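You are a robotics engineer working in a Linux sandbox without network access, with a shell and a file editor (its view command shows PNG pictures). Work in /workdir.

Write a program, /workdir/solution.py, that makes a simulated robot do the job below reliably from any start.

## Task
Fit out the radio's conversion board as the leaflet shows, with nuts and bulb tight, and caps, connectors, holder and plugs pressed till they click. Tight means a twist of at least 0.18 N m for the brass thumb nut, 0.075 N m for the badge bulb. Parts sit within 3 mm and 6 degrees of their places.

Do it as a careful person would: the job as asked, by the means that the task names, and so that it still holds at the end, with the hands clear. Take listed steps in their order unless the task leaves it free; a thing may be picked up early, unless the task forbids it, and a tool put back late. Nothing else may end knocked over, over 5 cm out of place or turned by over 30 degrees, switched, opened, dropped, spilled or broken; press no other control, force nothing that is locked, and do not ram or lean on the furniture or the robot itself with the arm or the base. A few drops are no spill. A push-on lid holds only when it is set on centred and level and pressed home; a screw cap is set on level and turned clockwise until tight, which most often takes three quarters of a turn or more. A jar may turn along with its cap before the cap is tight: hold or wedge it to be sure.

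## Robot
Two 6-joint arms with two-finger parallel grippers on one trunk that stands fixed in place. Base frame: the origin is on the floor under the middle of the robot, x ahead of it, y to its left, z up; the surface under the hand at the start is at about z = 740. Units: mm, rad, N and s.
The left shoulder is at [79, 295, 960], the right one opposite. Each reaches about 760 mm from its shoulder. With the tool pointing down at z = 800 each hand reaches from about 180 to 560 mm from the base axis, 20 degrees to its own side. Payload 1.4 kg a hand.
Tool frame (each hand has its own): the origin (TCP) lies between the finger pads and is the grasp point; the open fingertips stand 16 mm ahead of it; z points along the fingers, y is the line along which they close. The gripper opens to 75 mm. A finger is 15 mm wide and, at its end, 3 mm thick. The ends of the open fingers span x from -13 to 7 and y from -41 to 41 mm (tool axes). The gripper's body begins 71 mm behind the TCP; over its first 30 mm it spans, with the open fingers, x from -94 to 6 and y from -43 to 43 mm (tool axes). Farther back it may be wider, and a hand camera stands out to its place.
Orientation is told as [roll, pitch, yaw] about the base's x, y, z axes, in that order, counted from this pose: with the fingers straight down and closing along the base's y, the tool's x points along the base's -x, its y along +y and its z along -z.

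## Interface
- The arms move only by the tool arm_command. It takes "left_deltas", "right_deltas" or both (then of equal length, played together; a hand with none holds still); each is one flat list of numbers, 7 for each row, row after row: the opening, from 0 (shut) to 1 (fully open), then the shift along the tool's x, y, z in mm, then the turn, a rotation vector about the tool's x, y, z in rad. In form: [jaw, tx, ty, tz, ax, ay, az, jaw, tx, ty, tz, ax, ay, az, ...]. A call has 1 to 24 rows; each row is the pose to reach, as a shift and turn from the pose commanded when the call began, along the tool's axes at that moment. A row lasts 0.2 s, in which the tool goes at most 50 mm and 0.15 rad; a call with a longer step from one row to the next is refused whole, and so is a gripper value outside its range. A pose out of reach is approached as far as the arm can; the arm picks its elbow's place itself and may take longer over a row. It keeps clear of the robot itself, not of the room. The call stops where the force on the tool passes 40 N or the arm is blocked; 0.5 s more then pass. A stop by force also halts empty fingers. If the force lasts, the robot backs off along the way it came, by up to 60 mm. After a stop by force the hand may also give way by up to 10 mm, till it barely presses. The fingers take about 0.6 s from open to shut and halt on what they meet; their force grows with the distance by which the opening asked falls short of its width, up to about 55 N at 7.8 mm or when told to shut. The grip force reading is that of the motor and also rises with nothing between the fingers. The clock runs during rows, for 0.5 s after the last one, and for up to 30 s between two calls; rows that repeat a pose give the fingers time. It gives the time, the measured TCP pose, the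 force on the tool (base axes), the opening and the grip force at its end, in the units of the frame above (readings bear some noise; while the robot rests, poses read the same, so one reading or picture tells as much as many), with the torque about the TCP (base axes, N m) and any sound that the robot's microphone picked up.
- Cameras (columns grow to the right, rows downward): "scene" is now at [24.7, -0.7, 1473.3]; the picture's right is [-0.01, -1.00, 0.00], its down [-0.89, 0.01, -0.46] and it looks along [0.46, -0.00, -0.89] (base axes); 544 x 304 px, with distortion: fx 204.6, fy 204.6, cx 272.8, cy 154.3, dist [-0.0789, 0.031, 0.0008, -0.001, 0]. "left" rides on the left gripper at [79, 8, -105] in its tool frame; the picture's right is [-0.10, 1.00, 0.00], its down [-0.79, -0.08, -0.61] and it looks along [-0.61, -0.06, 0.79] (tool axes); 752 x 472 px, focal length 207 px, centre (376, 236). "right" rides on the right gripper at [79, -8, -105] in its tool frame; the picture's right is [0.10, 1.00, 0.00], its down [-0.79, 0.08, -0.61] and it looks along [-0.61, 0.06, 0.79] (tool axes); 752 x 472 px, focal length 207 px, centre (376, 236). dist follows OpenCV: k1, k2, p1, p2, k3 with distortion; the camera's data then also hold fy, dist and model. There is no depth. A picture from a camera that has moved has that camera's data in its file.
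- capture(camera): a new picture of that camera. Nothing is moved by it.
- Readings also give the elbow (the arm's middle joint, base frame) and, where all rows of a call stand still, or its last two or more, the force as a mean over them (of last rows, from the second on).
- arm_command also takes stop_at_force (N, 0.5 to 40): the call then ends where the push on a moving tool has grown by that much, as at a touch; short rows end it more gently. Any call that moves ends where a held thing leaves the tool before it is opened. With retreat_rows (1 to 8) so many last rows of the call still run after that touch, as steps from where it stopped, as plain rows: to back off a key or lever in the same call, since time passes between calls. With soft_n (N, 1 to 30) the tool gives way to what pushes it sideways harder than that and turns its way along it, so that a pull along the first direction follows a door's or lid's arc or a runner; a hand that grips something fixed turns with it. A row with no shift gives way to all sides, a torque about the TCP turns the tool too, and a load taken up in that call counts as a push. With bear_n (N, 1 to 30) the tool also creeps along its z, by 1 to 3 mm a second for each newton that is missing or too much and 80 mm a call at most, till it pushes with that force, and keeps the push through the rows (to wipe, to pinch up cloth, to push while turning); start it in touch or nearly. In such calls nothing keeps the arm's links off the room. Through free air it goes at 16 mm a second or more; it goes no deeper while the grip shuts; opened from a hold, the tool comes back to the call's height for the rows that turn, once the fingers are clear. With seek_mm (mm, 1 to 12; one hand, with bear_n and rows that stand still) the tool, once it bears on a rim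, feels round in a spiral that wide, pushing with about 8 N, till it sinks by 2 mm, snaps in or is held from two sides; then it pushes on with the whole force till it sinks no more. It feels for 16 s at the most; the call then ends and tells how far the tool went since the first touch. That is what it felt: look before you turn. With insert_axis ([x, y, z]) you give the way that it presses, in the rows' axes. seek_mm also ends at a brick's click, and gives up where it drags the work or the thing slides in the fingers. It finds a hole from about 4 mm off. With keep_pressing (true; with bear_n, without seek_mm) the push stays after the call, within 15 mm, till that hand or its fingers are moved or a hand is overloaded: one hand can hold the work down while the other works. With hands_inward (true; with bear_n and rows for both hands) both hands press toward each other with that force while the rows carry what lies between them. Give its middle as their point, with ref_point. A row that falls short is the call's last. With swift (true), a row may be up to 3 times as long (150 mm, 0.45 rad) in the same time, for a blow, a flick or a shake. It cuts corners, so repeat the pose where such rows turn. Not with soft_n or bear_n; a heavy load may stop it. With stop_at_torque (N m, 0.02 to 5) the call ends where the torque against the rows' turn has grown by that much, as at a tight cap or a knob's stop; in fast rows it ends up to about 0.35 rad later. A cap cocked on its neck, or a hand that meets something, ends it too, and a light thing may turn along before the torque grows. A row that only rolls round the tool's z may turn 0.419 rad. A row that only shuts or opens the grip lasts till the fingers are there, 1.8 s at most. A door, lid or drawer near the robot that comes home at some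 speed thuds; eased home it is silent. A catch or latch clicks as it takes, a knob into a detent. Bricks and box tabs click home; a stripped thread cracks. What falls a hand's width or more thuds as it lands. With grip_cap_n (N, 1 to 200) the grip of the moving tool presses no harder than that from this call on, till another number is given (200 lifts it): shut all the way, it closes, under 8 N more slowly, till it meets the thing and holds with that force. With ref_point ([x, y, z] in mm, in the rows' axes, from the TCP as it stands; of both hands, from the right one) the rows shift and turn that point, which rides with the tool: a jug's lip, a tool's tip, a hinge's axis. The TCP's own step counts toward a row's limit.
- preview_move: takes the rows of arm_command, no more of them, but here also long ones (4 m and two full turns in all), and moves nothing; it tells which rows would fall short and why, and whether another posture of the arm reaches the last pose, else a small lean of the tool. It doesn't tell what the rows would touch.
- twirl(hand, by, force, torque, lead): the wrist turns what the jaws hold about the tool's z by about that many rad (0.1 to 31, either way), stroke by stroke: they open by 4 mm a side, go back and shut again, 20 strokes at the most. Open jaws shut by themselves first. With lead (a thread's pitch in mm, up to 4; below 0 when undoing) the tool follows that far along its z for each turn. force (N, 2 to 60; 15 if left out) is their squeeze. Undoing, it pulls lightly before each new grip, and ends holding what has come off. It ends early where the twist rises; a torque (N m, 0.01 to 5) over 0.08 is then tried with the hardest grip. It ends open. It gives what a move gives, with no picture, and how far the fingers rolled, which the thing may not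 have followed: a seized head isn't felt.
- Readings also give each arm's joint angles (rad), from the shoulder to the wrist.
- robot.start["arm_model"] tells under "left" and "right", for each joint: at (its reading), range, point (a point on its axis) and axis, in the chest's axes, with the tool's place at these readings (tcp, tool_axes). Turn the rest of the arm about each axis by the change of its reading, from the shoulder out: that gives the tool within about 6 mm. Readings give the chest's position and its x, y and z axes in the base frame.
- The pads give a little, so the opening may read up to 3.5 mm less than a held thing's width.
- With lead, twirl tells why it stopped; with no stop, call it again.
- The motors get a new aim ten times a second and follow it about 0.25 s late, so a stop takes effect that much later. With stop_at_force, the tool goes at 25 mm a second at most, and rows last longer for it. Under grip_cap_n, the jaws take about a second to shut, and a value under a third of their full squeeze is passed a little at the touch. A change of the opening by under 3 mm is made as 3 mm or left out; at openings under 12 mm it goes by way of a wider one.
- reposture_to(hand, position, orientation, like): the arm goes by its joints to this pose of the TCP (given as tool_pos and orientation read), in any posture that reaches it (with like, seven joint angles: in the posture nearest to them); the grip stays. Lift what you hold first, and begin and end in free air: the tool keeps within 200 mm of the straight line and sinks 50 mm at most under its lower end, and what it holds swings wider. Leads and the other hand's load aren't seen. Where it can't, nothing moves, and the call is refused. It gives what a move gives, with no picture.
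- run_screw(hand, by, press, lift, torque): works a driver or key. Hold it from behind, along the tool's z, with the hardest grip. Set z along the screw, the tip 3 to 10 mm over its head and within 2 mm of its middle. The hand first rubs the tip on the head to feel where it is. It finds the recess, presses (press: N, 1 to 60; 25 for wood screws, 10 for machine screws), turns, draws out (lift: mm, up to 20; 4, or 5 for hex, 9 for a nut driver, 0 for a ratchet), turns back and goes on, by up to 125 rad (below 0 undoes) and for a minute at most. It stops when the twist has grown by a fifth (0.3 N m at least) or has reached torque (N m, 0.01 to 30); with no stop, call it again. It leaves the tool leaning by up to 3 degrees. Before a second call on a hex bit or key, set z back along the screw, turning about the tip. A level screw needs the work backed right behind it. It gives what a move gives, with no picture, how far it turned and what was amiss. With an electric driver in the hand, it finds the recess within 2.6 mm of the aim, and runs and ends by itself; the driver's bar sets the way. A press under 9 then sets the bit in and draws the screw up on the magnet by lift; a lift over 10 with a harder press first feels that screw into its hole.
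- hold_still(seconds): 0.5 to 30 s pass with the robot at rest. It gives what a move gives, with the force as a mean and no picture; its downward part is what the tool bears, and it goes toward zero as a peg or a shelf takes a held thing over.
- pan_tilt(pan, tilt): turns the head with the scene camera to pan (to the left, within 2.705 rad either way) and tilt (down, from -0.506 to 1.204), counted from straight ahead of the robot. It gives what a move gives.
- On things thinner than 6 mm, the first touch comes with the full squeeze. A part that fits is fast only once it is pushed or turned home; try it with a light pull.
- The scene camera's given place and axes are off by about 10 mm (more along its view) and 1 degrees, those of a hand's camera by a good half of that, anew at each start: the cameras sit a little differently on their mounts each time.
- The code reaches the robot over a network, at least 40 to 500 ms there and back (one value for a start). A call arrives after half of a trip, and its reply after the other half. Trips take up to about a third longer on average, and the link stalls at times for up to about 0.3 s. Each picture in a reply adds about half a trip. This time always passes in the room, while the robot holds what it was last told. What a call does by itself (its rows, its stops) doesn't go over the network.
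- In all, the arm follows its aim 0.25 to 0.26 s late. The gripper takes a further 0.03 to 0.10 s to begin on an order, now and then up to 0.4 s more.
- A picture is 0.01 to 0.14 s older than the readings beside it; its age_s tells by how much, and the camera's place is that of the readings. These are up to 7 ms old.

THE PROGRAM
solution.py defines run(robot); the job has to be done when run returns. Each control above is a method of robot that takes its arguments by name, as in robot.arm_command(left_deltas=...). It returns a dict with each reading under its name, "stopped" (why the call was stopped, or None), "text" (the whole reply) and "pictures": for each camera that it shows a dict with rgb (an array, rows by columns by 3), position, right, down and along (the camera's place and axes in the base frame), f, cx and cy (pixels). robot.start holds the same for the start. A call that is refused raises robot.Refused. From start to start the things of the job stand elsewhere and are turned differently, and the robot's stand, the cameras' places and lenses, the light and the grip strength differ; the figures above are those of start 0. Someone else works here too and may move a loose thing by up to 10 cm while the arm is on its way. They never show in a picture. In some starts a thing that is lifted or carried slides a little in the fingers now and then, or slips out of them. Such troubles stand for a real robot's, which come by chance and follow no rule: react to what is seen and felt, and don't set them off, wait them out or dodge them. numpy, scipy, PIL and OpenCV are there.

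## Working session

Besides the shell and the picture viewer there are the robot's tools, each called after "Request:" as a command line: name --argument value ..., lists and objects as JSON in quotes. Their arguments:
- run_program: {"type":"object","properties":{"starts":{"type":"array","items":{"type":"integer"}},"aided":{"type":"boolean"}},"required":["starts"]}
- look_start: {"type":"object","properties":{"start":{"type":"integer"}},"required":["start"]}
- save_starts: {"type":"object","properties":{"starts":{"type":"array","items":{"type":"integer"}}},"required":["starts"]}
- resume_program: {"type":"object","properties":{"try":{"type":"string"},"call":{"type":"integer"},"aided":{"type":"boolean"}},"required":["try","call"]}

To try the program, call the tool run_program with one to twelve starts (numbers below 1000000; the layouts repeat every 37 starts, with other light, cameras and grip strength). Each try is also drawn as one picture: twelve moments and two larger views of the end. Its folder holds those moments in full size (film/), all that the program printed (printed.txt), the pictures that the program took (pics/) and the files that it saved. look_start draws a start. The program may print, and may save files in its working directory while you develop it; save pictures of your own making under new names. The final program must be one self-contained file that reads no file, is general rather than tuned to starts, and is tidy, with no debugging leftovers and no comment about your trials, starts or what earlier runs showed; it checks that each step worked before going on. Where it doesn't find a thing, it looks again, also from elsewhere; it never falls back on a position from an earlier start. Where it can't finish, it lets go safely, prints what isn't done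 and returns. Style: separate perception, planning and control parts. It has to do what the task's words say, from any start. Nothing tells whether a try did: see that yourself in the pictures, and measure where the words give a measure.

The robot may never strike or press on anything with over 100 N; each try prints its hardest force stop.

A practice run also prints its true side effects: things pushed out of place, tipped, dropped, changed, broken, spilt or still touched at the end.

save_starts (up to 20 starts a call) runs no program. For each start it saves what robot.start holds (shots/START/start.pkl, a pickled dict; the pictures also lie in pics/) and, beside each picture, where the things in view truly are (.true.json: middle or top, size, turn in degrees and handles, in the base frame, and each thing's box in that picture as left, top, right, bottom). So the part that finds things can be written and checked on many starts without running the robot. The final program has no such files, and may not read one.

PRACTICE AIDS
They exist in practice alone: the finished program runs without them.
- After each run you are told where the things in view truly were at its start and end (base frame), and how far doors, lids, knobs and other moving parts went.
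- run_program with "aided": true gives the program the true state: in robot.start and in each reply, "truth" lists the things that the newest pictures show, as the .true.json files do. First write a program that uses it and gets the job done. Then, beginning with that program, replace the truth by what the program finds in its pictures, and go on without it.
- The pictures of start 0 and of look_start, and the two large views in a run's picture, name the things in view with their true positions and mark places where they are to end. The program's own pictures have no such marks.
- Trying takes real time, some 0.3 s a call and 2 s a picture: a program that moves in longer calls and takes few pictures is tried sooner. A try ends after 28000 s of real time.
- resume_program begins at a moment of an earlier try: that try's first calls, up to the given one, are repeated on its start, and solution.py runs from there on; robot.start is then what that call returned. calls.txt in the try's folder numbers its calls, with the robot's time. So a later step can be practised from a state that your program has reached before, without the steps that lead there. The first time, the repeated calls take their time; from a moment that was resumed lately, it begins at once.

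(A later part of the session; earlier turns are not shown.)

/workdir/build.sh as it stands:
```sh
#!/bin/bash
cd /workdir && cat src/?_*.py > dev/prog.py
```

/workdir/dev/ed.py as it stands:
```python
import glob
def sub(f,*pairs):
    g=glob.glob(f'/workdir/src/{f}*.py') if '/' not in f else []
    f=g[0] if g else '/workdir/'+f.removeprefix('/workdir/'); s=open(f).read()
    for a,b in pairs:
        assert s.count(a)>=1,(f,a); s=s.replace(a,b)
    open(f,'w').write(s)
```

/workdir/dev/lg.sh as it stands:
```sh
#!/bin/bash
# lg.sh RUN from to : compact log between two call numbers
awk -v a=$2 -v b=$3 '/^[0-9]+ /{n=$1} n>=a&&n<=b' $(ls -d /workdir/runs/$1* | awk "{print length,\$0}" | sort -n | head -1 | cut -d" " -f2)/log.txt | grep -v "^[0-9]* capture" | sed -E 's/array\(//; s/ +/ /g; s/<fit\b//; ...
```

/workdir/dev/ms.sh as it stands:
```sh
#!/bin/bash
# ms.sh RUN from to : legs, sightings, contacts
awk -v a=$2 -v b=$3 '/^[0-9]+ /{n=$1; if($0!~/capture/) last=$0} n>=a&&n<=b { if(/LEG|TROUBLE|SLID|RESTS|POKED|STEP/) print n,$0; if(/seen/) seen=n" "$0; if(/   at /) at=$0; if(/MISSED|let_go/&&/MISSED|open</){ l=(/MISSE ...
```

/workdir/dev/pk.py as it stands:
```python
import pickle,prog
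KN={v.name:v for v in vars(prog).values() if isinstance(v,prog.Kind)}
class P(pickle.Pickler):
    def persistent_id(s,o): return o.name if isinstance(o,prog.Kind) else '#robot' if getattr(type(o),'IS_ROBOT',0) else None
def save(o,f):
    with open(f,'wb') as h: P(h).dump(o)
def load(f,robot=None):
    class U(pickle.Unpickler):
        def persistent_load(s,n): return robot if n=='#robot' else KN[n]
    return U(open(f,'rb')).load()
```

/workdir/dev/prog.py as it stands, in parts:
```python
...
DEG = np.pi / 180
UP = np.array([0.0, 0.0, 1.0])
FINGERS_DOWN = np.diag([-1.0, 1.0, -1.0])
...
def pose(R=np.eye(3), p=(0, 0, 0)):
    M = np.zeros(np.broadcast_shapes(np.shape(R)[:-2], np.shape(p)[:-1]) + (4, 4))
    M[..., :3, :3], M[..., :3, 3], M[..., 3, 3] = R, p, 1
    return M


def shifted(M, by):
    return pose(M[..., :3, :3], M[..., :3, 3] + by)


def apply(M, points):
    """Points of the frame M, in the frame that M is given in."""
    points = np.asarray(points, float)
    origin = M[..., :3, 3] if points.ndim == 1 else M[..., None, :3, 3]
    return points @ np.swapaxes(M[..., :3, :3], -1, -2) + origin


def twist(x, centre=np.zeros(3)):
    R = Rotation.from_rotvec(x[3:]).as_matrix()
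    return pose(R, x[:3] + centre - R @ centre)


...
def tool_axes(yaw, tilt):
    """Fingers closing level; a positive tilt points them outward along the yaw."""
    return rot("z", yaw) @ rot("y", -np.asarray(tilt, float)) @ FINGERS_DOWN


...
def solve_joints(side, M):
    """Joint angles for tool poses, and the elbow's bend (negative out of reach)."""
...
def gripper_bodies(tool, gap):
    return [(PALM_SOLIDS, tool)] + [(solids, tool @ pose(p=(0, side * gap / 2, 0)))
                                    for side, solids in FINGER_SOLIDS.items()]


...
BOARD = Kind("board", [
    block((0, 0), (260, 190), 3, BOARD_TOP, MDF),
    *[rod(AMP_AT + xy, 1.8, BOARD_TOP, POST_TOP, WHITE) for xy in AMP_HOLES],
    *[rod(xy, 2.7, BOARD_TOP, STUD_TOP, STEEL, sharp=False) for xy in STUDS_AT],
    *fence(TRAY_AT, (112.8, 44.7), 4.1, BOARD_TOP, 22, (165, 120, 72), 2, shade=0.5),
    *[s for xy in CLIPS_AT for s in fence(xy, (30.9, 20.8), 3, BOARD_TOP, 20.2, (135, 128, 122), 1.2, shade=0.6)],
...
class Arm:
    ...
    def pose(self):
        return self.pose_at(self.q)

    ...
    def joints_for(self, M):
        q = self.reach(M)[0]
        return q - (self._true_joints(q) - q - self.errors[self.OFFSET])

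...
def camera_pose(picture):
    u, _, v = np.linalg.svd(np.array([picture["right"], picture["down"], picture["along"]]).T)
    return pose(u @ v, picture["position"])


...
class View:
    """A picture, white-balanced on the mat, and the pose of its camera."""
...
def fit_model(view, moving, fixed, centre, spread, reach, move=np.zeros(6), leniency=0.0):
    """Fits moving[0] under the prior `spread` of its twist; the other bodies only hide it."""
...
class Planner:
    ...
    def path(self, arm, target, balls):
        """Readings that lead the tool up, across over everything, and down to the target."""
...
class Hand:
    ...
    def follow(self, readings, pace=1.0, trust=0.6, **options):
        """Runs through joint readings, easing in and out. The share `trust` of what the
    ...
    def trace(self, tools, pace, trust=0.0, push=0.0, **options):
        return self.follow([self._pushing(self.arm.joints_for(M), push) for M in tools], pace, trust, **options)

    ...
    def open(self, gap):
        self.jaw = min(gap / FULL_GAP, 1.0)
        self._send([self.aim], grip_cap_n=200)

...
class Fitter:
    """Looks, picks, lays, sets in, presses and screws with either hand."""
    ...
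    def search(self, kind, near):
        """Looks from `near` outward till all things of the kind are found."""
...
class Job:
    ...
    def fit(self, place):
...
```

```bash
cd /workdir && dev/lg.sh 033_start0 175 199 150 | grep -v "fit " | sed -E 's/gap [0-9. ]+//; s/ sd .*//' | paste -sd' ' | sed -E 's/ ([0-9]+) [0-9]+s/\n\1/g' | cut -c1-230; echo; dev/lg.sh 033_start12 156 199 150 | grep -v "fit " | sed -E 's/gap [0-9. ]+//; s/ sd .*//; s/ slid.*//' | paste -sd' ' | sed -E 's/ ([0-9]+) [0-9]+s/\n\1/g' | cut -c1-170 | head -24
```

```text
176 293s r glide<come_over 4 [429.5 141.3 825.3] F [0.2 1.2 1. ]    at [-0.2 -0.9 25.3 -0.4 0.3 -0.4]  seen [0.9 -2.2 24.7 -0.4 0.2 -0.5] slid [1.6 -0.7 0. ]
178 r glide 3 [431.6 140.6 815.1] F [-2. -2.7 1. ]    at [-1. -0.3 15.1 -0.2 0.2 -0.4]  seen [0.7 -1.4 14.7 -0.1 0. -0.5] slid [1.6 -0.7 0. ]
180 r settle 4 [431.2 139.1 814.3] F [-1.5 -2.8 -0.4]    at [0.9 0.1 14.2 -0. 0.1 -0.6]
181 r glide 4 [433.4 140.7 809. ] F [0.8 1. 1.9]    at [-0.3 3.6 8.8 1.2 0.6 -0.8]  MISSED [0.07 -0.9 ] next [0. 0.5]
182 r glide 4 [431.5 139.9 817.9] F [0.8 1.5 -0.8]    at [1.4 2.6 17.8 0.9 0. -0.8]
183 r glide 2 [431.5 140.7 817.5] F [0. 0.4 -0.4]    at [0.6 2.7 17.4 0.9 0.1 -0.8]  seen [1.6 0.6 17. 1. 0.1 -0.7] slid [1.7 -0.8 0. ]
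185 r settle 4 [431.3 139.1 815.9] F [0.6 2.4 0.4]    at [0.5 0. 16. 0.2 0.1 -0.5]
186 r settle 4 [431.2 141.3 816.3] F [-3.1 -5.8 -0.3]    at [-1.6 0.1 16.4 -0. 0.4 -0.5]
187 r settle 4 [430.6 140.5 814.4] F [-0.2 0.4 0.7]    at [-0.6 -0.3 14.6 -0.1 0.2 -0.5]
188 r glide 4 [431.4 140.7 809.9] F [-4. -5.8 6.4]    at [0.6 2.4 10.5 1. -0.4 -0.6]  MISSED [-0.31 0.57] next [0.5 0.5]
189 r glide 4 [431.1 139.5 816. ] F [2.2 6.1 -2.2]    at [0.2 0.1 16.2 0.4 0.1 -0.5]
190 r glide 2 [430.1 140.1 814.6] F [-4. -6.1 -0.9]    at [0.5 0.1 14.8 0.4 0. -0.5]  seen [1.2 -2.3 14.2 0.4 -0.1 -0.5] slid [1.7 -0.8 0. ]
192 r settle 4 [430.9 139.9 816.4] F [-0.5 -0.6 0.5]    at [-0.8 -1.1 16.6 -0.2 -0.1 -0.5]
193 r settle 4 [430.9 140.6 816.2] F [-2.5 -5.7 0.1]  right hand out of reach approached as far as the arm can: row 2 (row 2: joint  at [-1.3 -0.9 16.4 -0.2 0. -0.4]
194 r settle 4 [430.3 139.8 813.9] F [0.1 1.4 -0.2]    at [-0.3 -1.3 14.1 -0.2 -0.1 -0.4]
195 r settle 4 [431.8 141.4 815.8] F [-3.2 -5.8 0. ]    at [-2.3 -0.1 16. -0. 0.1 -0.4]
196 r glide 4 [433.6 140. 808.5] F [-1.1 0.6 2.1]    at [-0.6 2.6 8.7 1.1 -0.1 -0.7]  MISSED [-0.03 2.33] next [0.5 -0.5]
197 r glide 4 [431.9 138.4 815.6] F [-0.9 0.4 -3.2]    at [0.9 0.4 15.9 0.3 -0.3 -0.5]
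198 r glide 2 [431.6 137.7 813.6] F [2.8 6. -2.1]    at [1.7 0.1 13.9 0.3 -0.3 -0.6]  seen [3.9 -1.7 11.9 0.3 -0.6 -0.6] slid [1.7 -0.8 0. ]

156 245s r glide<come_over 4 [344. 38.1 814.6] F [-1.9 0.2 1.1]    at [0.4 0.4 24.4 0.2 -0.1 0.1]  seen [-0.4 0.2 24.4 0.2 -0.4 -0. ]
158 r glide 3 [342.8 39.1 805.2] F [-0.6 0.4 0. ]    at [-0.2 -0.4 15.2 -0.2 -0. 0.1]  seen [-1.2 -0.9 15.1 -0.2 -0.1 -0. ]
160 r settle 4 [342.7 39.3 804.9] F [-0.2 -1.3 0.7]    at [-0.3 -0.3 15. -0.2 -0.1 0.1]
161 r glide 4 [341. 39.4 800.1] F [3.7 3. 13.3]    at [0.6 -0.7 12. -0.1 -0. 0. ]  MISSED [-0.3 0.34] next [0. -0.5]
162 r glide 4 [341.7 37.7 804.7] F [1.5 1. -2.1]    at [1.3 -1.1 14.8 -0.1 -0. 0.1]
163 r glide 2 [341.5 38.4 804. ] F [2. 1.7 -0.4]    at [0.8 -1.1 14.1 -0.1 0.1 0.1]  seen [-0.1 -1.5 13.6 -0.2 -0.1 -0. ]
165 r settle 4 [342.3 38.2 804.5] F [0.8 0.9 0.5]    at [1.2 -0.2 14.4 -0.2 -0.1 0. ]
166 r glide 4 [340.6 39.1 800.3] F [-1.1 -2. 9.6]    at [1.4 -0.4 11.3 0.1 0.1 -0.1]  MISSED [-0.23 -1.23] next [0.5 0.5]
167 r glide 4 [341.4 40.4 805.9] F [0.3 -0.4 -3.9]    at [0. 0.3 15.8 -0. 0.1 0. ]
168 r glide 2 [342.5 40.9 805.3] F [0.2 0.9 0.4]    at [-0.9 1. 15.2 0.1 0.2 -0. ]  seen [-2.4 -0.2 15.3 0.1 0.1 0. ]
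170 r settle 4 [342.4 39.3 804.2] F [1.8 2. -0.7]    at [-0.3 -0.5 14.1 -0. 0. 0.2]
171 r settle 4 [342.4 40. 805.9] F [0.2 0.3 -0.3]    at [-0.8 -0.1 15.8 -0. 0. 0.1]
172 r glide 4 [342.5 39.8 800.1] F [3.4 4.9 11.7]    at [-0.8 -0.2 11.5 0. 0.2 0.1]  MISSED [-0.14 0.76] next [1.5 0. ]
173 r glide 4 [343.7 39.3 805.8] F [-0.4 1.5 -3.9]    at [-0.4 0.9 15.7 -0.1 -0.1 0. ]
174 r glide 2 [343.1 38.8 803.7] F [2.7 3.8 -1. ]    at [0.2 0.4 13.6 -0.1 -0. 0. ]  seen [-0.9 -0.8 13.1 -0.2 -0.1 0. ]
176 r settle 4 [344.4 40. 805.1] F [0.8 0.5 0.4]    at [-1. 1.4 14.7 0.1 -0. 0.2]
177 r glide 4 [344.2 40.2 800.3] F [5. 4.6 11.8]    at [-1. 1.4 11.4 0.1 -0. 0.1]  MISSED [1.37 0.98] next [0.5 -1.5]
178 r glide 4 [342.9 38.8 806.4] F [0.3 1.1 -4.2]    at [0.3 0.1 16. -0. 0. 0.1]
179 r glide 2 [343.1 38.5 805.1] F [1.5 2.4 -0.3]    at [0.5 0.2 14.7 -0. 0. 0.1]  seen [-0.5 -0.3 14.5 -0. -0.1 -0. ]
181 r settle 4 [343.1 37.9 805.2] F [0.8 2.6 -0.1]    at [1.3 0.4 14.9 -0.1 -0. -0. ]
182 r glide 4 [342. 37.8 800.1] F [0.6 0.9 8.4]    at [2. 0.2 10.7 0. -0. -0.1]  MISSED [0.44 -1.27] next [-1.5 1. ]
183 r glide 4 [340.5 41.2 806.9] F [0.6 0.8 -2.6]    at [-0.9 -0.7 16.6 0.1 -0.1 0. ]
184 r glide 2 [340.3 41. 805.8] F [1. 1.6 -0.9]    at [-0.9 -1. 15.5 0.1 0. 0. ]  seen [-2.2 -1.8 15.5 0. -0.1 -0. ]
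186 r settle 4 [341.2 40.6 806.3] F [1.3 1.5 0.4]    at [-1.4 -1.4 16. 0.1 -0. 0.2]
```

```bash
cd /workdir && ls runs/033_start12/ | head -8; ls runs/033_start12/pics | sed -n '1,6p;60,64p'; cat > dev/cr.py <<'E'
from prog import *
import pk,sys,glob,json,re
np.set_printoptions(precision=2,suppress=True,linewidth=200)
class R: IS_ROBOT=1
for run in sys.argv[1:]:
    d=f'/workdir/runs/{run}'; job=pk.load(sorted(glob.glob(d+'/ck*.pkl'))[0],R())
    L=[l for l in open(d+'/log.txt') if l[0].isdigit()]; pics=sorted(f for f in glob.glob(d+'/pics/*.json') if 'true' not in f)
    caps=[(i,re.search(r"camera': '(\w+)",l)[1]) for i,l in enumerate(L) if ' capture ' in l]
    print(run,len(caps),len(pics)); out={'left':[],'right':[]}
    pics=pics[len(pics)-len(caps):]
    for (i,c),f in zip(caps,pics):
        if c=='scene' or ' F [' not in L[i-1] or L[i-1].split()[2]!=c[0]: continue
        assert c in f,(c,f)
        T=camera_pose(json.load(open(f)))@inv(job.scene.arms[c].told_mount); p=np.array(re.search(r'\[(.*?)\]',L[i-1])[1].split(),float)
        out[c].append(np.r_[T[:3,3]-p,(T[:3,3]-p)@T[:3,:3]])
    for c,v in out.items(): print(c,len(v),'mean',np.mean(v,0),'sd',np.std(v,0),job.scene.arms[c].told_mount[:3,3])
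E
cd dev; python3 cr.py 033_start12 033_start0 033_start3
```

```text
calls.txt
ck1106.pkl
ck1147.pkl
ck118.pkl
ck1196.pkl
ck1235.pkl
ck1275.pkl
ck202.pkl
000_left.json
000_left.png
000_right.json
000_right.png
000_scene.json
000_scene.png
084_right.png
086_right.json
086_right.png
091_right.json
091_right.png
033_start12 320 323Traceback (most recent call last):
  File "/workdir/dev/cr.py", line 13, in <module>
    assert c in f,(c,f)
           ^^^^^^
AssertionError: ('right', '/workdir/runs/033_start12/pics/1001_left.json')
```

```bash
cd /workdir/dev && sed -i "s/pics=sorted(f for f in glob.glob(d+'\/pics\/\*.json') if 'true' not in f)/pics=sorted((f for f in glob.glob(d+'\/pics\/*.json') if 'true' not in f),key=lambda f:int(f.split('\/')[-1].split('_')[0]))/" cr.py && python3 cr.py 033_start12 033_start0 033_start3
```

```text
033_start12 320 323
left 169 mean [ 0.46 -0.35  0.03  0.18  0.53  0.05] sd [0.52 0.44 0.26 0.4  0.56 0.27] [  78.85    7.18 -104.4 ]
right 150 mean [-0.76  0.01 -0.37 -0.7  -0.28  0.27] sd [0.45 0.76 0.44 0.56 0.79 0.32] [  80.2    -7.67 -104.71]
033_start0 488 491
left 382 mean [ 0.39  0.06 -0.21  0.37  0.1   0.18] sd [0.4  0.45 0.29 0.42 0.48 0.24] [  78.61    7.69 -104.62]
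right 105 mean [-0.96 -0.51 -0.01 -0.85  0.93 -0.34] sd [0.89 0.74 0.57 0.72 0.72 0.34] [  80.37   -8.33 -104.38]
033_start3 281 284
left 109 mean [-0.24 -0.76  0.1  -0.37 -0.14 -0.26] sd [0.31 0.36 0.34 0.57 0.51 0.42] [  79.54    7.23 -104.19]
right 171 mean [ 0.19  0.98 -0.01 -0.5  -0.89  0.21] sd [1.11 0.93 0.32 1.08 0.81 0.53] [  79.47   -6.45 -104.59]
```

```bash
cd /workdir && cat > solution.py <<'E'
import sys,pickle; sys.path.insert(0,'/workdir/dev')
from prog import *
def run(robot):
    f=Fitter(robot); hand=f.hands[f.scene.arms['right']]; out=[]
    def rec(tag,r):
        d={k:v for k,v in r.items() if k!='pictures'}
        d['pics']={c:{k:v for k,v in p.items() if k!='rgb'} for c,p in r.get('pictures',{}).items()}
        out.append((tag,d)); return r
    rec('start',robot.start)
    lis=hand._listen; hand._listen=lambda r: lis(rec('move',r))
    for T in (pose(tool_axes(0.3,0.2),(450,-200,880)),pose(tool_axes(1.5,0.0),(350,30,900))):
        hand.follow([hand.arm.joints_for(T)])
        for k in range(7):
            hand.trace([shifted(T,5*UP),T],0.12,0.6*(k<2))
            rec('cap',robot.capture(camera='right'))
            rec('hold',robot.hold_still(seconds=0.5))
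            if k%2: rec('cap',robot.capture(camera='right'))
    pickle.dump(out,open('rec.pkl','wb'))
E
```

```text
(no output)
```

Request:
run_program --starts '[12,3]'

```text
start 12: the program ran to its end; ended at 41 s after 50 calls; force stops 0; side effects: none; picture: runs/034_start12/film.png
truly, at the start (base frame, mm): conversion board middle [375.0, -20.0, 778.0], turned -90.0 degrees; red amplifier module middle [437.0, -291.0, 751.0], turned 112.0 degrees; white spacer middle [223.0, -235.0, 747.0], turned -135.0 degrees; white spacer middle [199.0, -419.0, 747.0], turned 37.0 degrees; white spacer middle [516.0, -217.0, 747.0], turned -143.0 degrees; black power supply middle [396.0, 237.0, 756.0], turned -96.0 degrees; wooden clamp bar middle [288.0, 253.0, 746.0], turned 178.0 degrees; black post cap middle [316.0, -214.0, 746.0], turned 88.0 degrees; black post cap middle [507.0, 47.0, 746.0], turned 1.0 degrees; black post cap middle [257.0, -448.0, 746.0], turned -108.0 degrees; black post cap middle [291.0, -317.0, 746.0], turned -56.0 degrees; green terminal block middle [510.0, -93.0, 746.0], turned -160.0 degrees; green terminal block middle [203.0, 21.0, 746.0], turned 117.0 degrees; brass thumb nut middle [192.0, 71.0, 747.0], turned 176.0 degrees; brass thumb nut middle [217.0, 340.0, 747.0], turned 91.0 degrees; green lever connector middle [524.0, 246.0, 747.0], turned -130.0 degrees
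truly, at the end (base frame, mm): conversion board middle [375.0, -20.0, 778.0], turned -90.0 degrees; red amplifier module middle [437.0, -291.0, 751.0], turned 112.0 degrees; white spacer middle [223.0, -235.0, 747.0], turned -135.0 degrees; white spacer middle [199.0, -419.0, 747.0], turned 37.0 degrees; black power supply middle [396.0, 237.0, 756.0], turned -96.0 degrees; wooden clamp bar middle [288.0, 253.0, 746.0], turned 178.0 degrees; black post cap middle [316.0, -214.0, 746.0], turned 88.0 degrees; black post cap middle [507.0, 47.0, 746.0], turned 1.0 degrees; black post cap middle [257.0, -448.0, 746.0], turned -108.0 degrees; black post cap middle [291.0, -317.0, 746.0], turned -56.0 degrees; green terminal block middle [510.0, -93.0, 746.0], turned -160.0 degrees; green terminal block middle [203.0, 21.0, 746.0], turned 117.0 degrees; brass thumb nut middle [192.0, 71.0, 747.0], turned 176.0 degrees; brass thumb nut middle [217.0, 340.0, 747.0], turned 91.0 degrees; green lever connector middle [524.0, 246.0, 747.0], turned -130.0 degrees; green lever connector middle [240.0, 190.0, 747.0], turned -63.0 degrees

start 3: the program ran to its end; ended at 44 s after 50 calls; force stops 0; side effects: none; picture: runs/034_start3/film.png
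truly, at the start (base frame, mm): conversion board middle [518.0, 48.0, 778.0], turned 92.0 degrees; red amplifier module middle [583.0, -270.0, 751.0], turned -9.0 degrees; white spacer middle [384.0, -166.0, 747.0], turned -32.0 degrees; white spacer middle [463.0, -233.0, 747.0], turned 148.0 degrees; white spacer middle [589.0, -178.0, 747.0], turned -143.0 degrees; white spacer middle [406.0, -256.0, 747.0], turned -85.0 degrees; black power supply middle [628.0, 289.0, 756.0], turned -77.0 degrees; wooden clamp bar middle [383.0, 228.0, 746.0], turned 83.0 degrees; black post cap middle [497.0, -405.0, 746.0], turned -150.0 degrees; black post cap middle [529.0, -125.0, 746.0], turned -36.0 degrees; black post cap middle [397.0, -316.0, 746.0], turned -102.0 degrees; green terminal block middle [380.0, -214.0, 746.0], turned 154.0 degrees; green terminal block middle [358.0, -286.0, 746.0], turned -57.0 degrees; brass thumb nut middle [487.0, 247.0, 747.0], turned -102.0 degrees; brass thumb nut middle [383.0, 114.0, 747.0], turned 71.0 degrees; green lever connector middle [372.0, 305.0, 747.0], turned -141.0 degrees
truly, at the end (base frame, mm): conversion board middle [518.0, 48.0, 778.0], turned 92.0 degrees; red amplifier module middle [583.0, -270.0, 751.0], turned -9.0 degrees; white spacer middle [384.0, -166.0, 747.0], turned -32.0 degrees; white spacer middle [463.0, -233.0, 747.0], turned 148.0 degrees; white spacer middle [589.0, -178.0, 747.0], turned -143.0 degrees; white spacer middle [406.0, -256.0, 747.0], turned -85.0 degrees; black power supply middle [628.0, 289.0, 756.0], turned -77.0 degrees; wooden clamp bar middle [383.0, 228.0, 746.0], turned 83.0 degrees; black post cap middle [661.0, 28.0, 746.0], turned 121.0 degrees; black post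 cap middle [497.0, -405.0, 746.0], turned -150.0 degrees; black post cap middle [529.0, -125.0, 746.0], turned -36.0 degrees; black post cap middle [397.0, -316.0, 746.0], turned -102.0 degrees; green terminal block middle [380.0, -214.0, 746.0], turned 154.0 degrees; green terminal block middle [358.0, -286.0, 746.0], turned -57.0 degrees; brass thumb nut middle [487.0, 247.0, 747.0], turned -102.0 degrees; brass thumb nut middle [383.0, 114.0, 747.0], turned 71.0 degrees
```

```bash
cd /workdir/dev && cat > cr2.py <<'E'
from prog import *
import pickle,sys
np.set_printoptions(precision=2,suppress=True,linewidth=200)
out=pickle.load(open(f'/workdir/runs/034_start{sys.argv[1]}/rec.pkl','rb'))
def told(r): return pose(Rotation.from_euler('xyz',r['right_orientation']).as_matrix()@FINGERS_DOWN,r['right_tool_pos'])
print(list(out[2][1]),list(out[3][1]))
for tag,r in out[:int(sys.argv[2])]:
    s=tag.ljust(6)+str(r.get('clock'))
    if 'right_tool_pos' in r: s+=f" {r['right_tool_pos']} {r['right_orientation']} {r['right_joint angles']}"
    if 'right' in r['pics']:
        C=camera_pose(r['pics']['right']); s+=f" cam {np.round(r['pics']['right']['position'],2)}"
        if 'right_tool_pos' in r: T=told(r)
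        M=inv(T)@C; s+=f" mount {M[:3,3]} {Rotation.from_matrix(M[:3,:3]).as_rotvec()/DEG}"
    elif 'right_tool_pos' in r: T=told(r)
    print(s)
E
python3 cr2.py 12 28
```

```text
['stopped', 'text', 'clock', 'left_tool_pos', 'left_orientation', 'left_force', 'left_moment', 'left_finger_gap', 'left_grip_force', 'left_joint angles', 'left_elbow', 'right_tool_pos', 'right_orientation', 'right_force', 'right_moment', 'right_finger_gap', 'right_grip_force', 'right_joint angles', 'right_elbow', "right joints allow a turn about the tool's z of", 'chest position', 'chest axes', 'head pan, tilt', 'pics'] ['stopped', 'text', 'taken', 'pics']
start 0.0 [256.7, -95.9, 1020.7] [-0.002, -0.004, 0.003] [0.705, 0.176, 0.0, 1.47, 1.492, 1.574, 0.702] cam [ 176.1 -103.6 1125.1] mount [  80.2    -7.67 -104.71] [-30.6  -27.72  81.03]
move  2.2 [449.6, -199.9, 883.1] [0.004, -0.206, 0.293] [0.251, 0.522, 0.0, 1.536, 0.88, 1.559, -0.042]
move  3.6 [450.9, -200.2, 882.0] [0.004, -0.206, 0.295] [0.25, 0.527, 0.0, 1.532, 0.876, 1.559, -0.044]
cap   None cam [ 357.5 -236.4  967.9] mount [  80.21   -7.06 -104.55] [-30.52 -27.81  81.09]
hold  4.9 [450.9, -200.2, 881.9] [0.004, -0.206, 0.295] [0.25, 0.527, 0.0, 1.532, 0.876, 1.559, -0.044]
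move  6.3 [450.7, -200.2, 880.9] [0.003, -0.199, 0.298] [0.25, 0.534, 0.0, 1.524, 0.885, 1.559, -0.047]
cap   None cam [ 358.2 -236.5  967.9] mount [  79.93   -7.23 -104.89] [-30.57 -27.71  81.07]
hold  7.6 [450.7, -200.2, 880.8] [0.003, -0.199, 0.298] [0.25, 0.536, 0.0, 1.524, 0.885, 1.559, -0.047]
cap   None cam [ 358.2 -236.5  967.8] mount [  79.93   -7.23 -104.89] [-30.56 -27.7   81.07]
move  9.2 [450.0, -199.9, 880.0] [0.007, -0.199, 0.302] [0.25, 0.534, 0.0, 1.531, 0.88, 1.553, -0.051]
cap   None cam [ 357.9 -236.8  966.9] mount [  79.78   -7.1  -104.79] [-30.57 -27.73  81.11]
hold  10.5 [450.1, -199.9, 880.1] [0.007, -0.199, 0.302] [0.25, 0.534, 0.0, 1.531, 0.88, 1.553, -0.051]
move  11.9 [451.0, -199.2, 881.1] [0.007, -0.202, 0.302] [0.25, 0.534, 0.0, 1.525, 0.881, 1.553, -0.051]
cap   None cam [ 358.6 -236.5  967.5] mount [  79.96   -7.4  -104.62] [-30.56 -27.71  81.07]
hold  13.2 [451.0, -199.3, 881.0] [0.007, -0.201, 0.302] [0.25, 0.534, 0.0, 1.525, 0.881, 1.553, -0.051]
cap   None cam [ 358.5 -236.6  967.4] mount [  80.16   -7.37 -104.56] [-30.59 -27.74  81.06]
move  14.8 [450.9, -199.8, 880.3] [0.007, -0.201, 0.302] [0.25, 0.534, 0.0, 1.527, 0.88, 1.553, -0.051]
cap   None cam [ 358.2 -236.8  966.9] mount [  80.22   -7.02 -104.78] [-30.57 -27.7   81.09]
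hold  16.1 [450.8, -199.8, 880.2] [0.007, -0.201, 0.302] [0.25, 0.534, 0.0, 1.527, 0.88, 1.553, -0.051]
move  17.6 [450.4, -199.4, 880.1] [0.007, -0.199, 0.304] [0.251, 0.534, 0.0, 1.529, 0.88, 1.553, -0.051]
cap   None cam [ 357.9 -236.5  966.9] mount [  80.24   -6.98 -104.78] [-30.59 -27.76  81.11]
hold  18.8 [450.4, -199.4, 880.1] [0.007, -0.199, 0.304] [0.251, 0.534, 0.0, 1.529, 0.88, 1.553, -0.051]
cap   None cam [ 357.8 -236.5  966.8] mount [  80.36   -6.95 -104.7 ] [-30.59 -27.75  81.12]
move  20.5 [450.9, -199.4, 879.9] [0.007, -0.201, 0.304] [0.25, 0.534, 0.0, 1.529, 0.878, 1.553, -0.052]
cap   None cam [ 358.2 -236.6  966.4] mount [  80.31   -7.01 -104.69] [-30.58 -27.75  81.11]
hold  21.7 [450.9, -199.4, 879.8] [0.007, -0.201, 0.304] [0.25, 0.534, 0.0, 1.529, 0.878, 1.553, -0.052]
move  24.2 [393.2, -24.7, 897.3] [-0.011, -0.065, 1.183] [0.728, 0.773, 0.0, 1.072, 1.234, 1.553, -0.454]
move  25.2 [393.9, -23.9, 897.5] [-0.01, -0.064, 1.188] [0.73, 0.775, 0.0, 1.068, 1.234, 1.552, -0.459]
```

```bash
cd /workdir/dev && python3 cr2.py 3 60 | grep cap | sed 's/.*mount//' | cut -c1-28 | paste -sd' '; cat > cr3.py <<'E'
from prog import *
import pk,sys,glob,json,re,pickle
np.set_printoptions(precision=2,suppress=True,linewidth=200)
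class R: IS_ROBOT=1
rows=[]
for run in sys.argv[1:]:
    d=f'/workdir/runs/{run}'; job=pk.load(sorted(glob.glob(d+'/ck*.pkl'))[0],R())
    L=[l for l in open(d+'/log.txt') if l[0].isdigit()]; pics=sorted((f for f in glob.glob(d+'/pics/*.json') if 'true' not in f),key=lambda f:int(f.split('/')[-1].split('_')[0]))
    caps=[(i,re.search(r"camera': '(\w+)",l)[1]) for i,l in enumerate(L) if ' capture ' in l]; pics=pics[len(pics)-len(caps):]
    prev=None
    for (i,c),f in zip(caps,pics):
        if c=='scene' or ' F [' not in L[i-1] or L[i-1].split()[2]!=c[0] or '_sight' not in L[i] or 'glide' not in L[i-1]: prev=None; continue
        n=int(L[i].split()[0]); st=pickle.load(open(f'{d}/st/{n}.pkl','rb')); J=json.load(open(f)); C=camera_pose(J)
        F=np.array(re.search(r'F \[(.*?)\]',L[i-1])[1].split(),float)
        T=C@inv(job.scene.arms[c].told_mount); p=np.array(re.search(r'\[(.*?)\]',L[i-1])[1].split(),float)
        v=View(dict(J,rgb=cv2.imread(f[:-4]+'png')[...,::-1]),st['cam'])
        B=[M for k,M,h in st['things'] if k=='board'][0]; others=gripper_bodies(st['tool'],st['gap'])+[(pk.KN[k].solids,M) for k,M,h in st['things'] if k!='board']
        ctr=st['tool'][:3,3]; fit=fit_model(v,[(BOARD.solids,B)],others,ctr,np.diag([4,4,4,1e-4,1e-4,1e-4]),6,leniency=0.8)
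        if not fit or fit.share<0.6 or abs(F[2])>5: prev=None; continue
        Bt=C@inv(st['cam'])@twist(fit.move,ctr)@B
        if prev and norm(prev[2]-p)<14:
            loc=apply(inv(prev[0]),prev[2]); rows.append(np.r_[apply(Bt,loc)-prev[2],(T[:3,3]-p)-prev[1],norm(prev[2]-p)])
        prev=Bt,T[:3,3]-p,p
r=np.array(rows); r=r[abs(r[:,:3]).max(1)<3]; print(len(r))
for nm,k in(('near',r[:,6]<5),('far',r[:,6]>=5)):
  for a in range(3):
    e,dd=r[k,a],r[k,3+a]; print(nm,k.sum(),a,'sd e',e.std().round(2),'sd d',dd.std().round(2),'slope',(e@dd/(dd@dd)).round(2),'sd e-d',(e-dd).std().round(2))
E
python3 cr3.py 033_start12 033_start3 033_start5 033_start13 033_start0
```

```text
 [  79.1    -6.26 -104.21] [  [  78.91   -6.23 -104.62] [  [  78.89   -6.23 -104.72] [  [  79.1    -6.38 -104.15] [  [  79.36   -6.17 -104.3 ] [  [  79.34   -6.17 -104.4 ] [  [  79.19   -6.13 -104.37] [  [  79.03   -6.02 -104.53] [  [  79.25   -6.02 -104.28] [  [  79.18   -5.97 -104.36] [  [  77.64   -7.58 -104.01] [  [  77.78   -7.21 -104.27] [  [  77.87   -7.32 -104.18] [  [  77.58   -7.74 -104.38] [  [  77.88   -7.62 -104.28] [  [  77.78   -7.52 -104.34] [  [  77.89   -7.56 -104.23] [  [  77.78   -7.65 -104.33] [  [  77.38   -7.62 -104.52] [  [  77.91   -7.17 -104.49] [
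223
near 95 0 sd e 0.79 sd d 0.23 slope 0.76 sd e-d 0.77
near 95 1 sd e 0.98 sd d 0.19 slope 0.54 sd e-d 0.98
near 95 2 sd e 0.35 sd d 0.27 slope -0.01 sd e-d 0.45
far 128 0 sd e 0.77 sd d 0.3 slope 0.03 sd e-d 0.83
far 128 1 sd e 1.03 sd d 0.28 slope 0.12 sd e-d 1.06
far 128 2 sd e 0.44 sd d 0.35 slope 0.38 sd e-d 0.47
```

```bash
cd /workdir && python3 - <<'E'
import sys; sys.path.insert(0,'/workdir/dev')
from ed import sub
sub('e_sc',('''        arm.q = solve_joints(arm.side, camera_pose(picture) @ inv(arm.told_mount))[0]
''',''))
E
./build.sh; dev/ms.sh 033_start5 1111 1240 170 | grep -v MISS; cat dev/sy.py | head -20; cd dev; grep -E "^(11[2-9][0-9]|12[0-3][0-9]) capture" ../runs/033_start5/log.txt | awk '{print $1}' | paste -sd' '
```

```text
1111 RESTS [0.28 0.01 0.16 0.35 -0.1 0.37] TRUE-err [-0.1 0.8 -0. ] tilt 0 (0) dyaw 1
1111 STEP fit 11 power supply
1111 LEG power supply [642. 284. 756.] left yaw 70 tilt 42 askew 70.5 lean -0.17 axis [0.17 0.97 -0.17]
IN | F [-2.9 0.7 0.1] M [-0.03 0.03 -0.03] gap 43.1 56.6
1129 LEG power supply [327. 223. 756.] left yaw 96 tilt -20 -> yaw 90 tilt -20 final lean 0.00 width 43
1163 SLID
IN 1163 seen [-0.3 0.9 2.6 -0.1 -1.2 0. ] slid [1.5 -0.5 1.2] TRUE-err [2.1 -0.4 0.5] tilt 2 (1) dyaw -0 | at [0.9 -2.2 0.7 -0.3 -0.4 -0.1] F [-4.1 4.3 2.5] M [-0.13 0.16
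1166 RESTS [-0.65 -1.01 2.1 -0.31 0.11 -0.02] TRUE-err [1.1 -0.6 -2.2] tilt 0 (0) dyaw 0
1166 STEP clear_cord 15 plug
1168 LEG plug [588. 51. 746.] left yaw 0 tilt 30 askew 50.3 lean -0.00 axis [-0. -0.69 -0.72]
1170 TROUBLE the plug is not where it was
1174 LEG plug [588. 52. 746.] left yaw -0 tilt 30 askew 50.3 lean 0.00 axis [-0. -0.7 -0.71]
1176 TROUBLE the plug is not where it was
1208 TROUBLE no plug is to be found
1223 STEP fit 12 clamp bar
1223 LEG clamp bar [553. 187. 746.] left yaw 12 tilt 25 -> yaw 0 tilt 25 final lean -0.00 width 22
"""sy.py RUN:n,n ... : whole pictures with the believed edges"""
from sv import *
ps=[]
for a in sys.argv[1:]:
    r,ns=a.split(':')
    for n in ns.split(','):
        s,im,v=load(r,n); al=[(pk.KN[k].solids,M) for k,M,h in s['things']]; g=gripper_bodies(s['tool'],s['gap']); b=gam(im,.75)
        for i in range(len(al)):
            e=Edges.__new__(Edges); e.view=v; P,_=e._visible_points([al[i]]+al[:i]+al[i+1:]+g)
            for p in (v.project(P)-.5) if len(P) else []: cv2.circle(b,tuple(np.round(p*16).astype(int).tolist()),7,(0,0,255) if s['things'][i][2] else (0,255,0),-1,cv2.LINE_AA,4)
        cv2.putText(b,f'{r[-7:]}:{n}',(4,16),0,.55,(255,255,255),1); ps.append(b)
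cv2.imwrite('/workdir/v/a.png',grid(ps,2))
1122 1127 1129 1132 1135 1139 1141 1143 1145 1152 1158 1161 1163 1166 1168 1170 1174 1176 1180 1182 1184 1186 1188 1190 1192 1194 1197 1200 1204 1206 1208 1213 1215 1217 1219 1221 1223 1225 1228 1231 1233 1235 1237
```

```bash
cd /workdir/dev && python3 sy.py 033_start5:1135,1139,1168,1174 && echo ok
```

```text
ok
```

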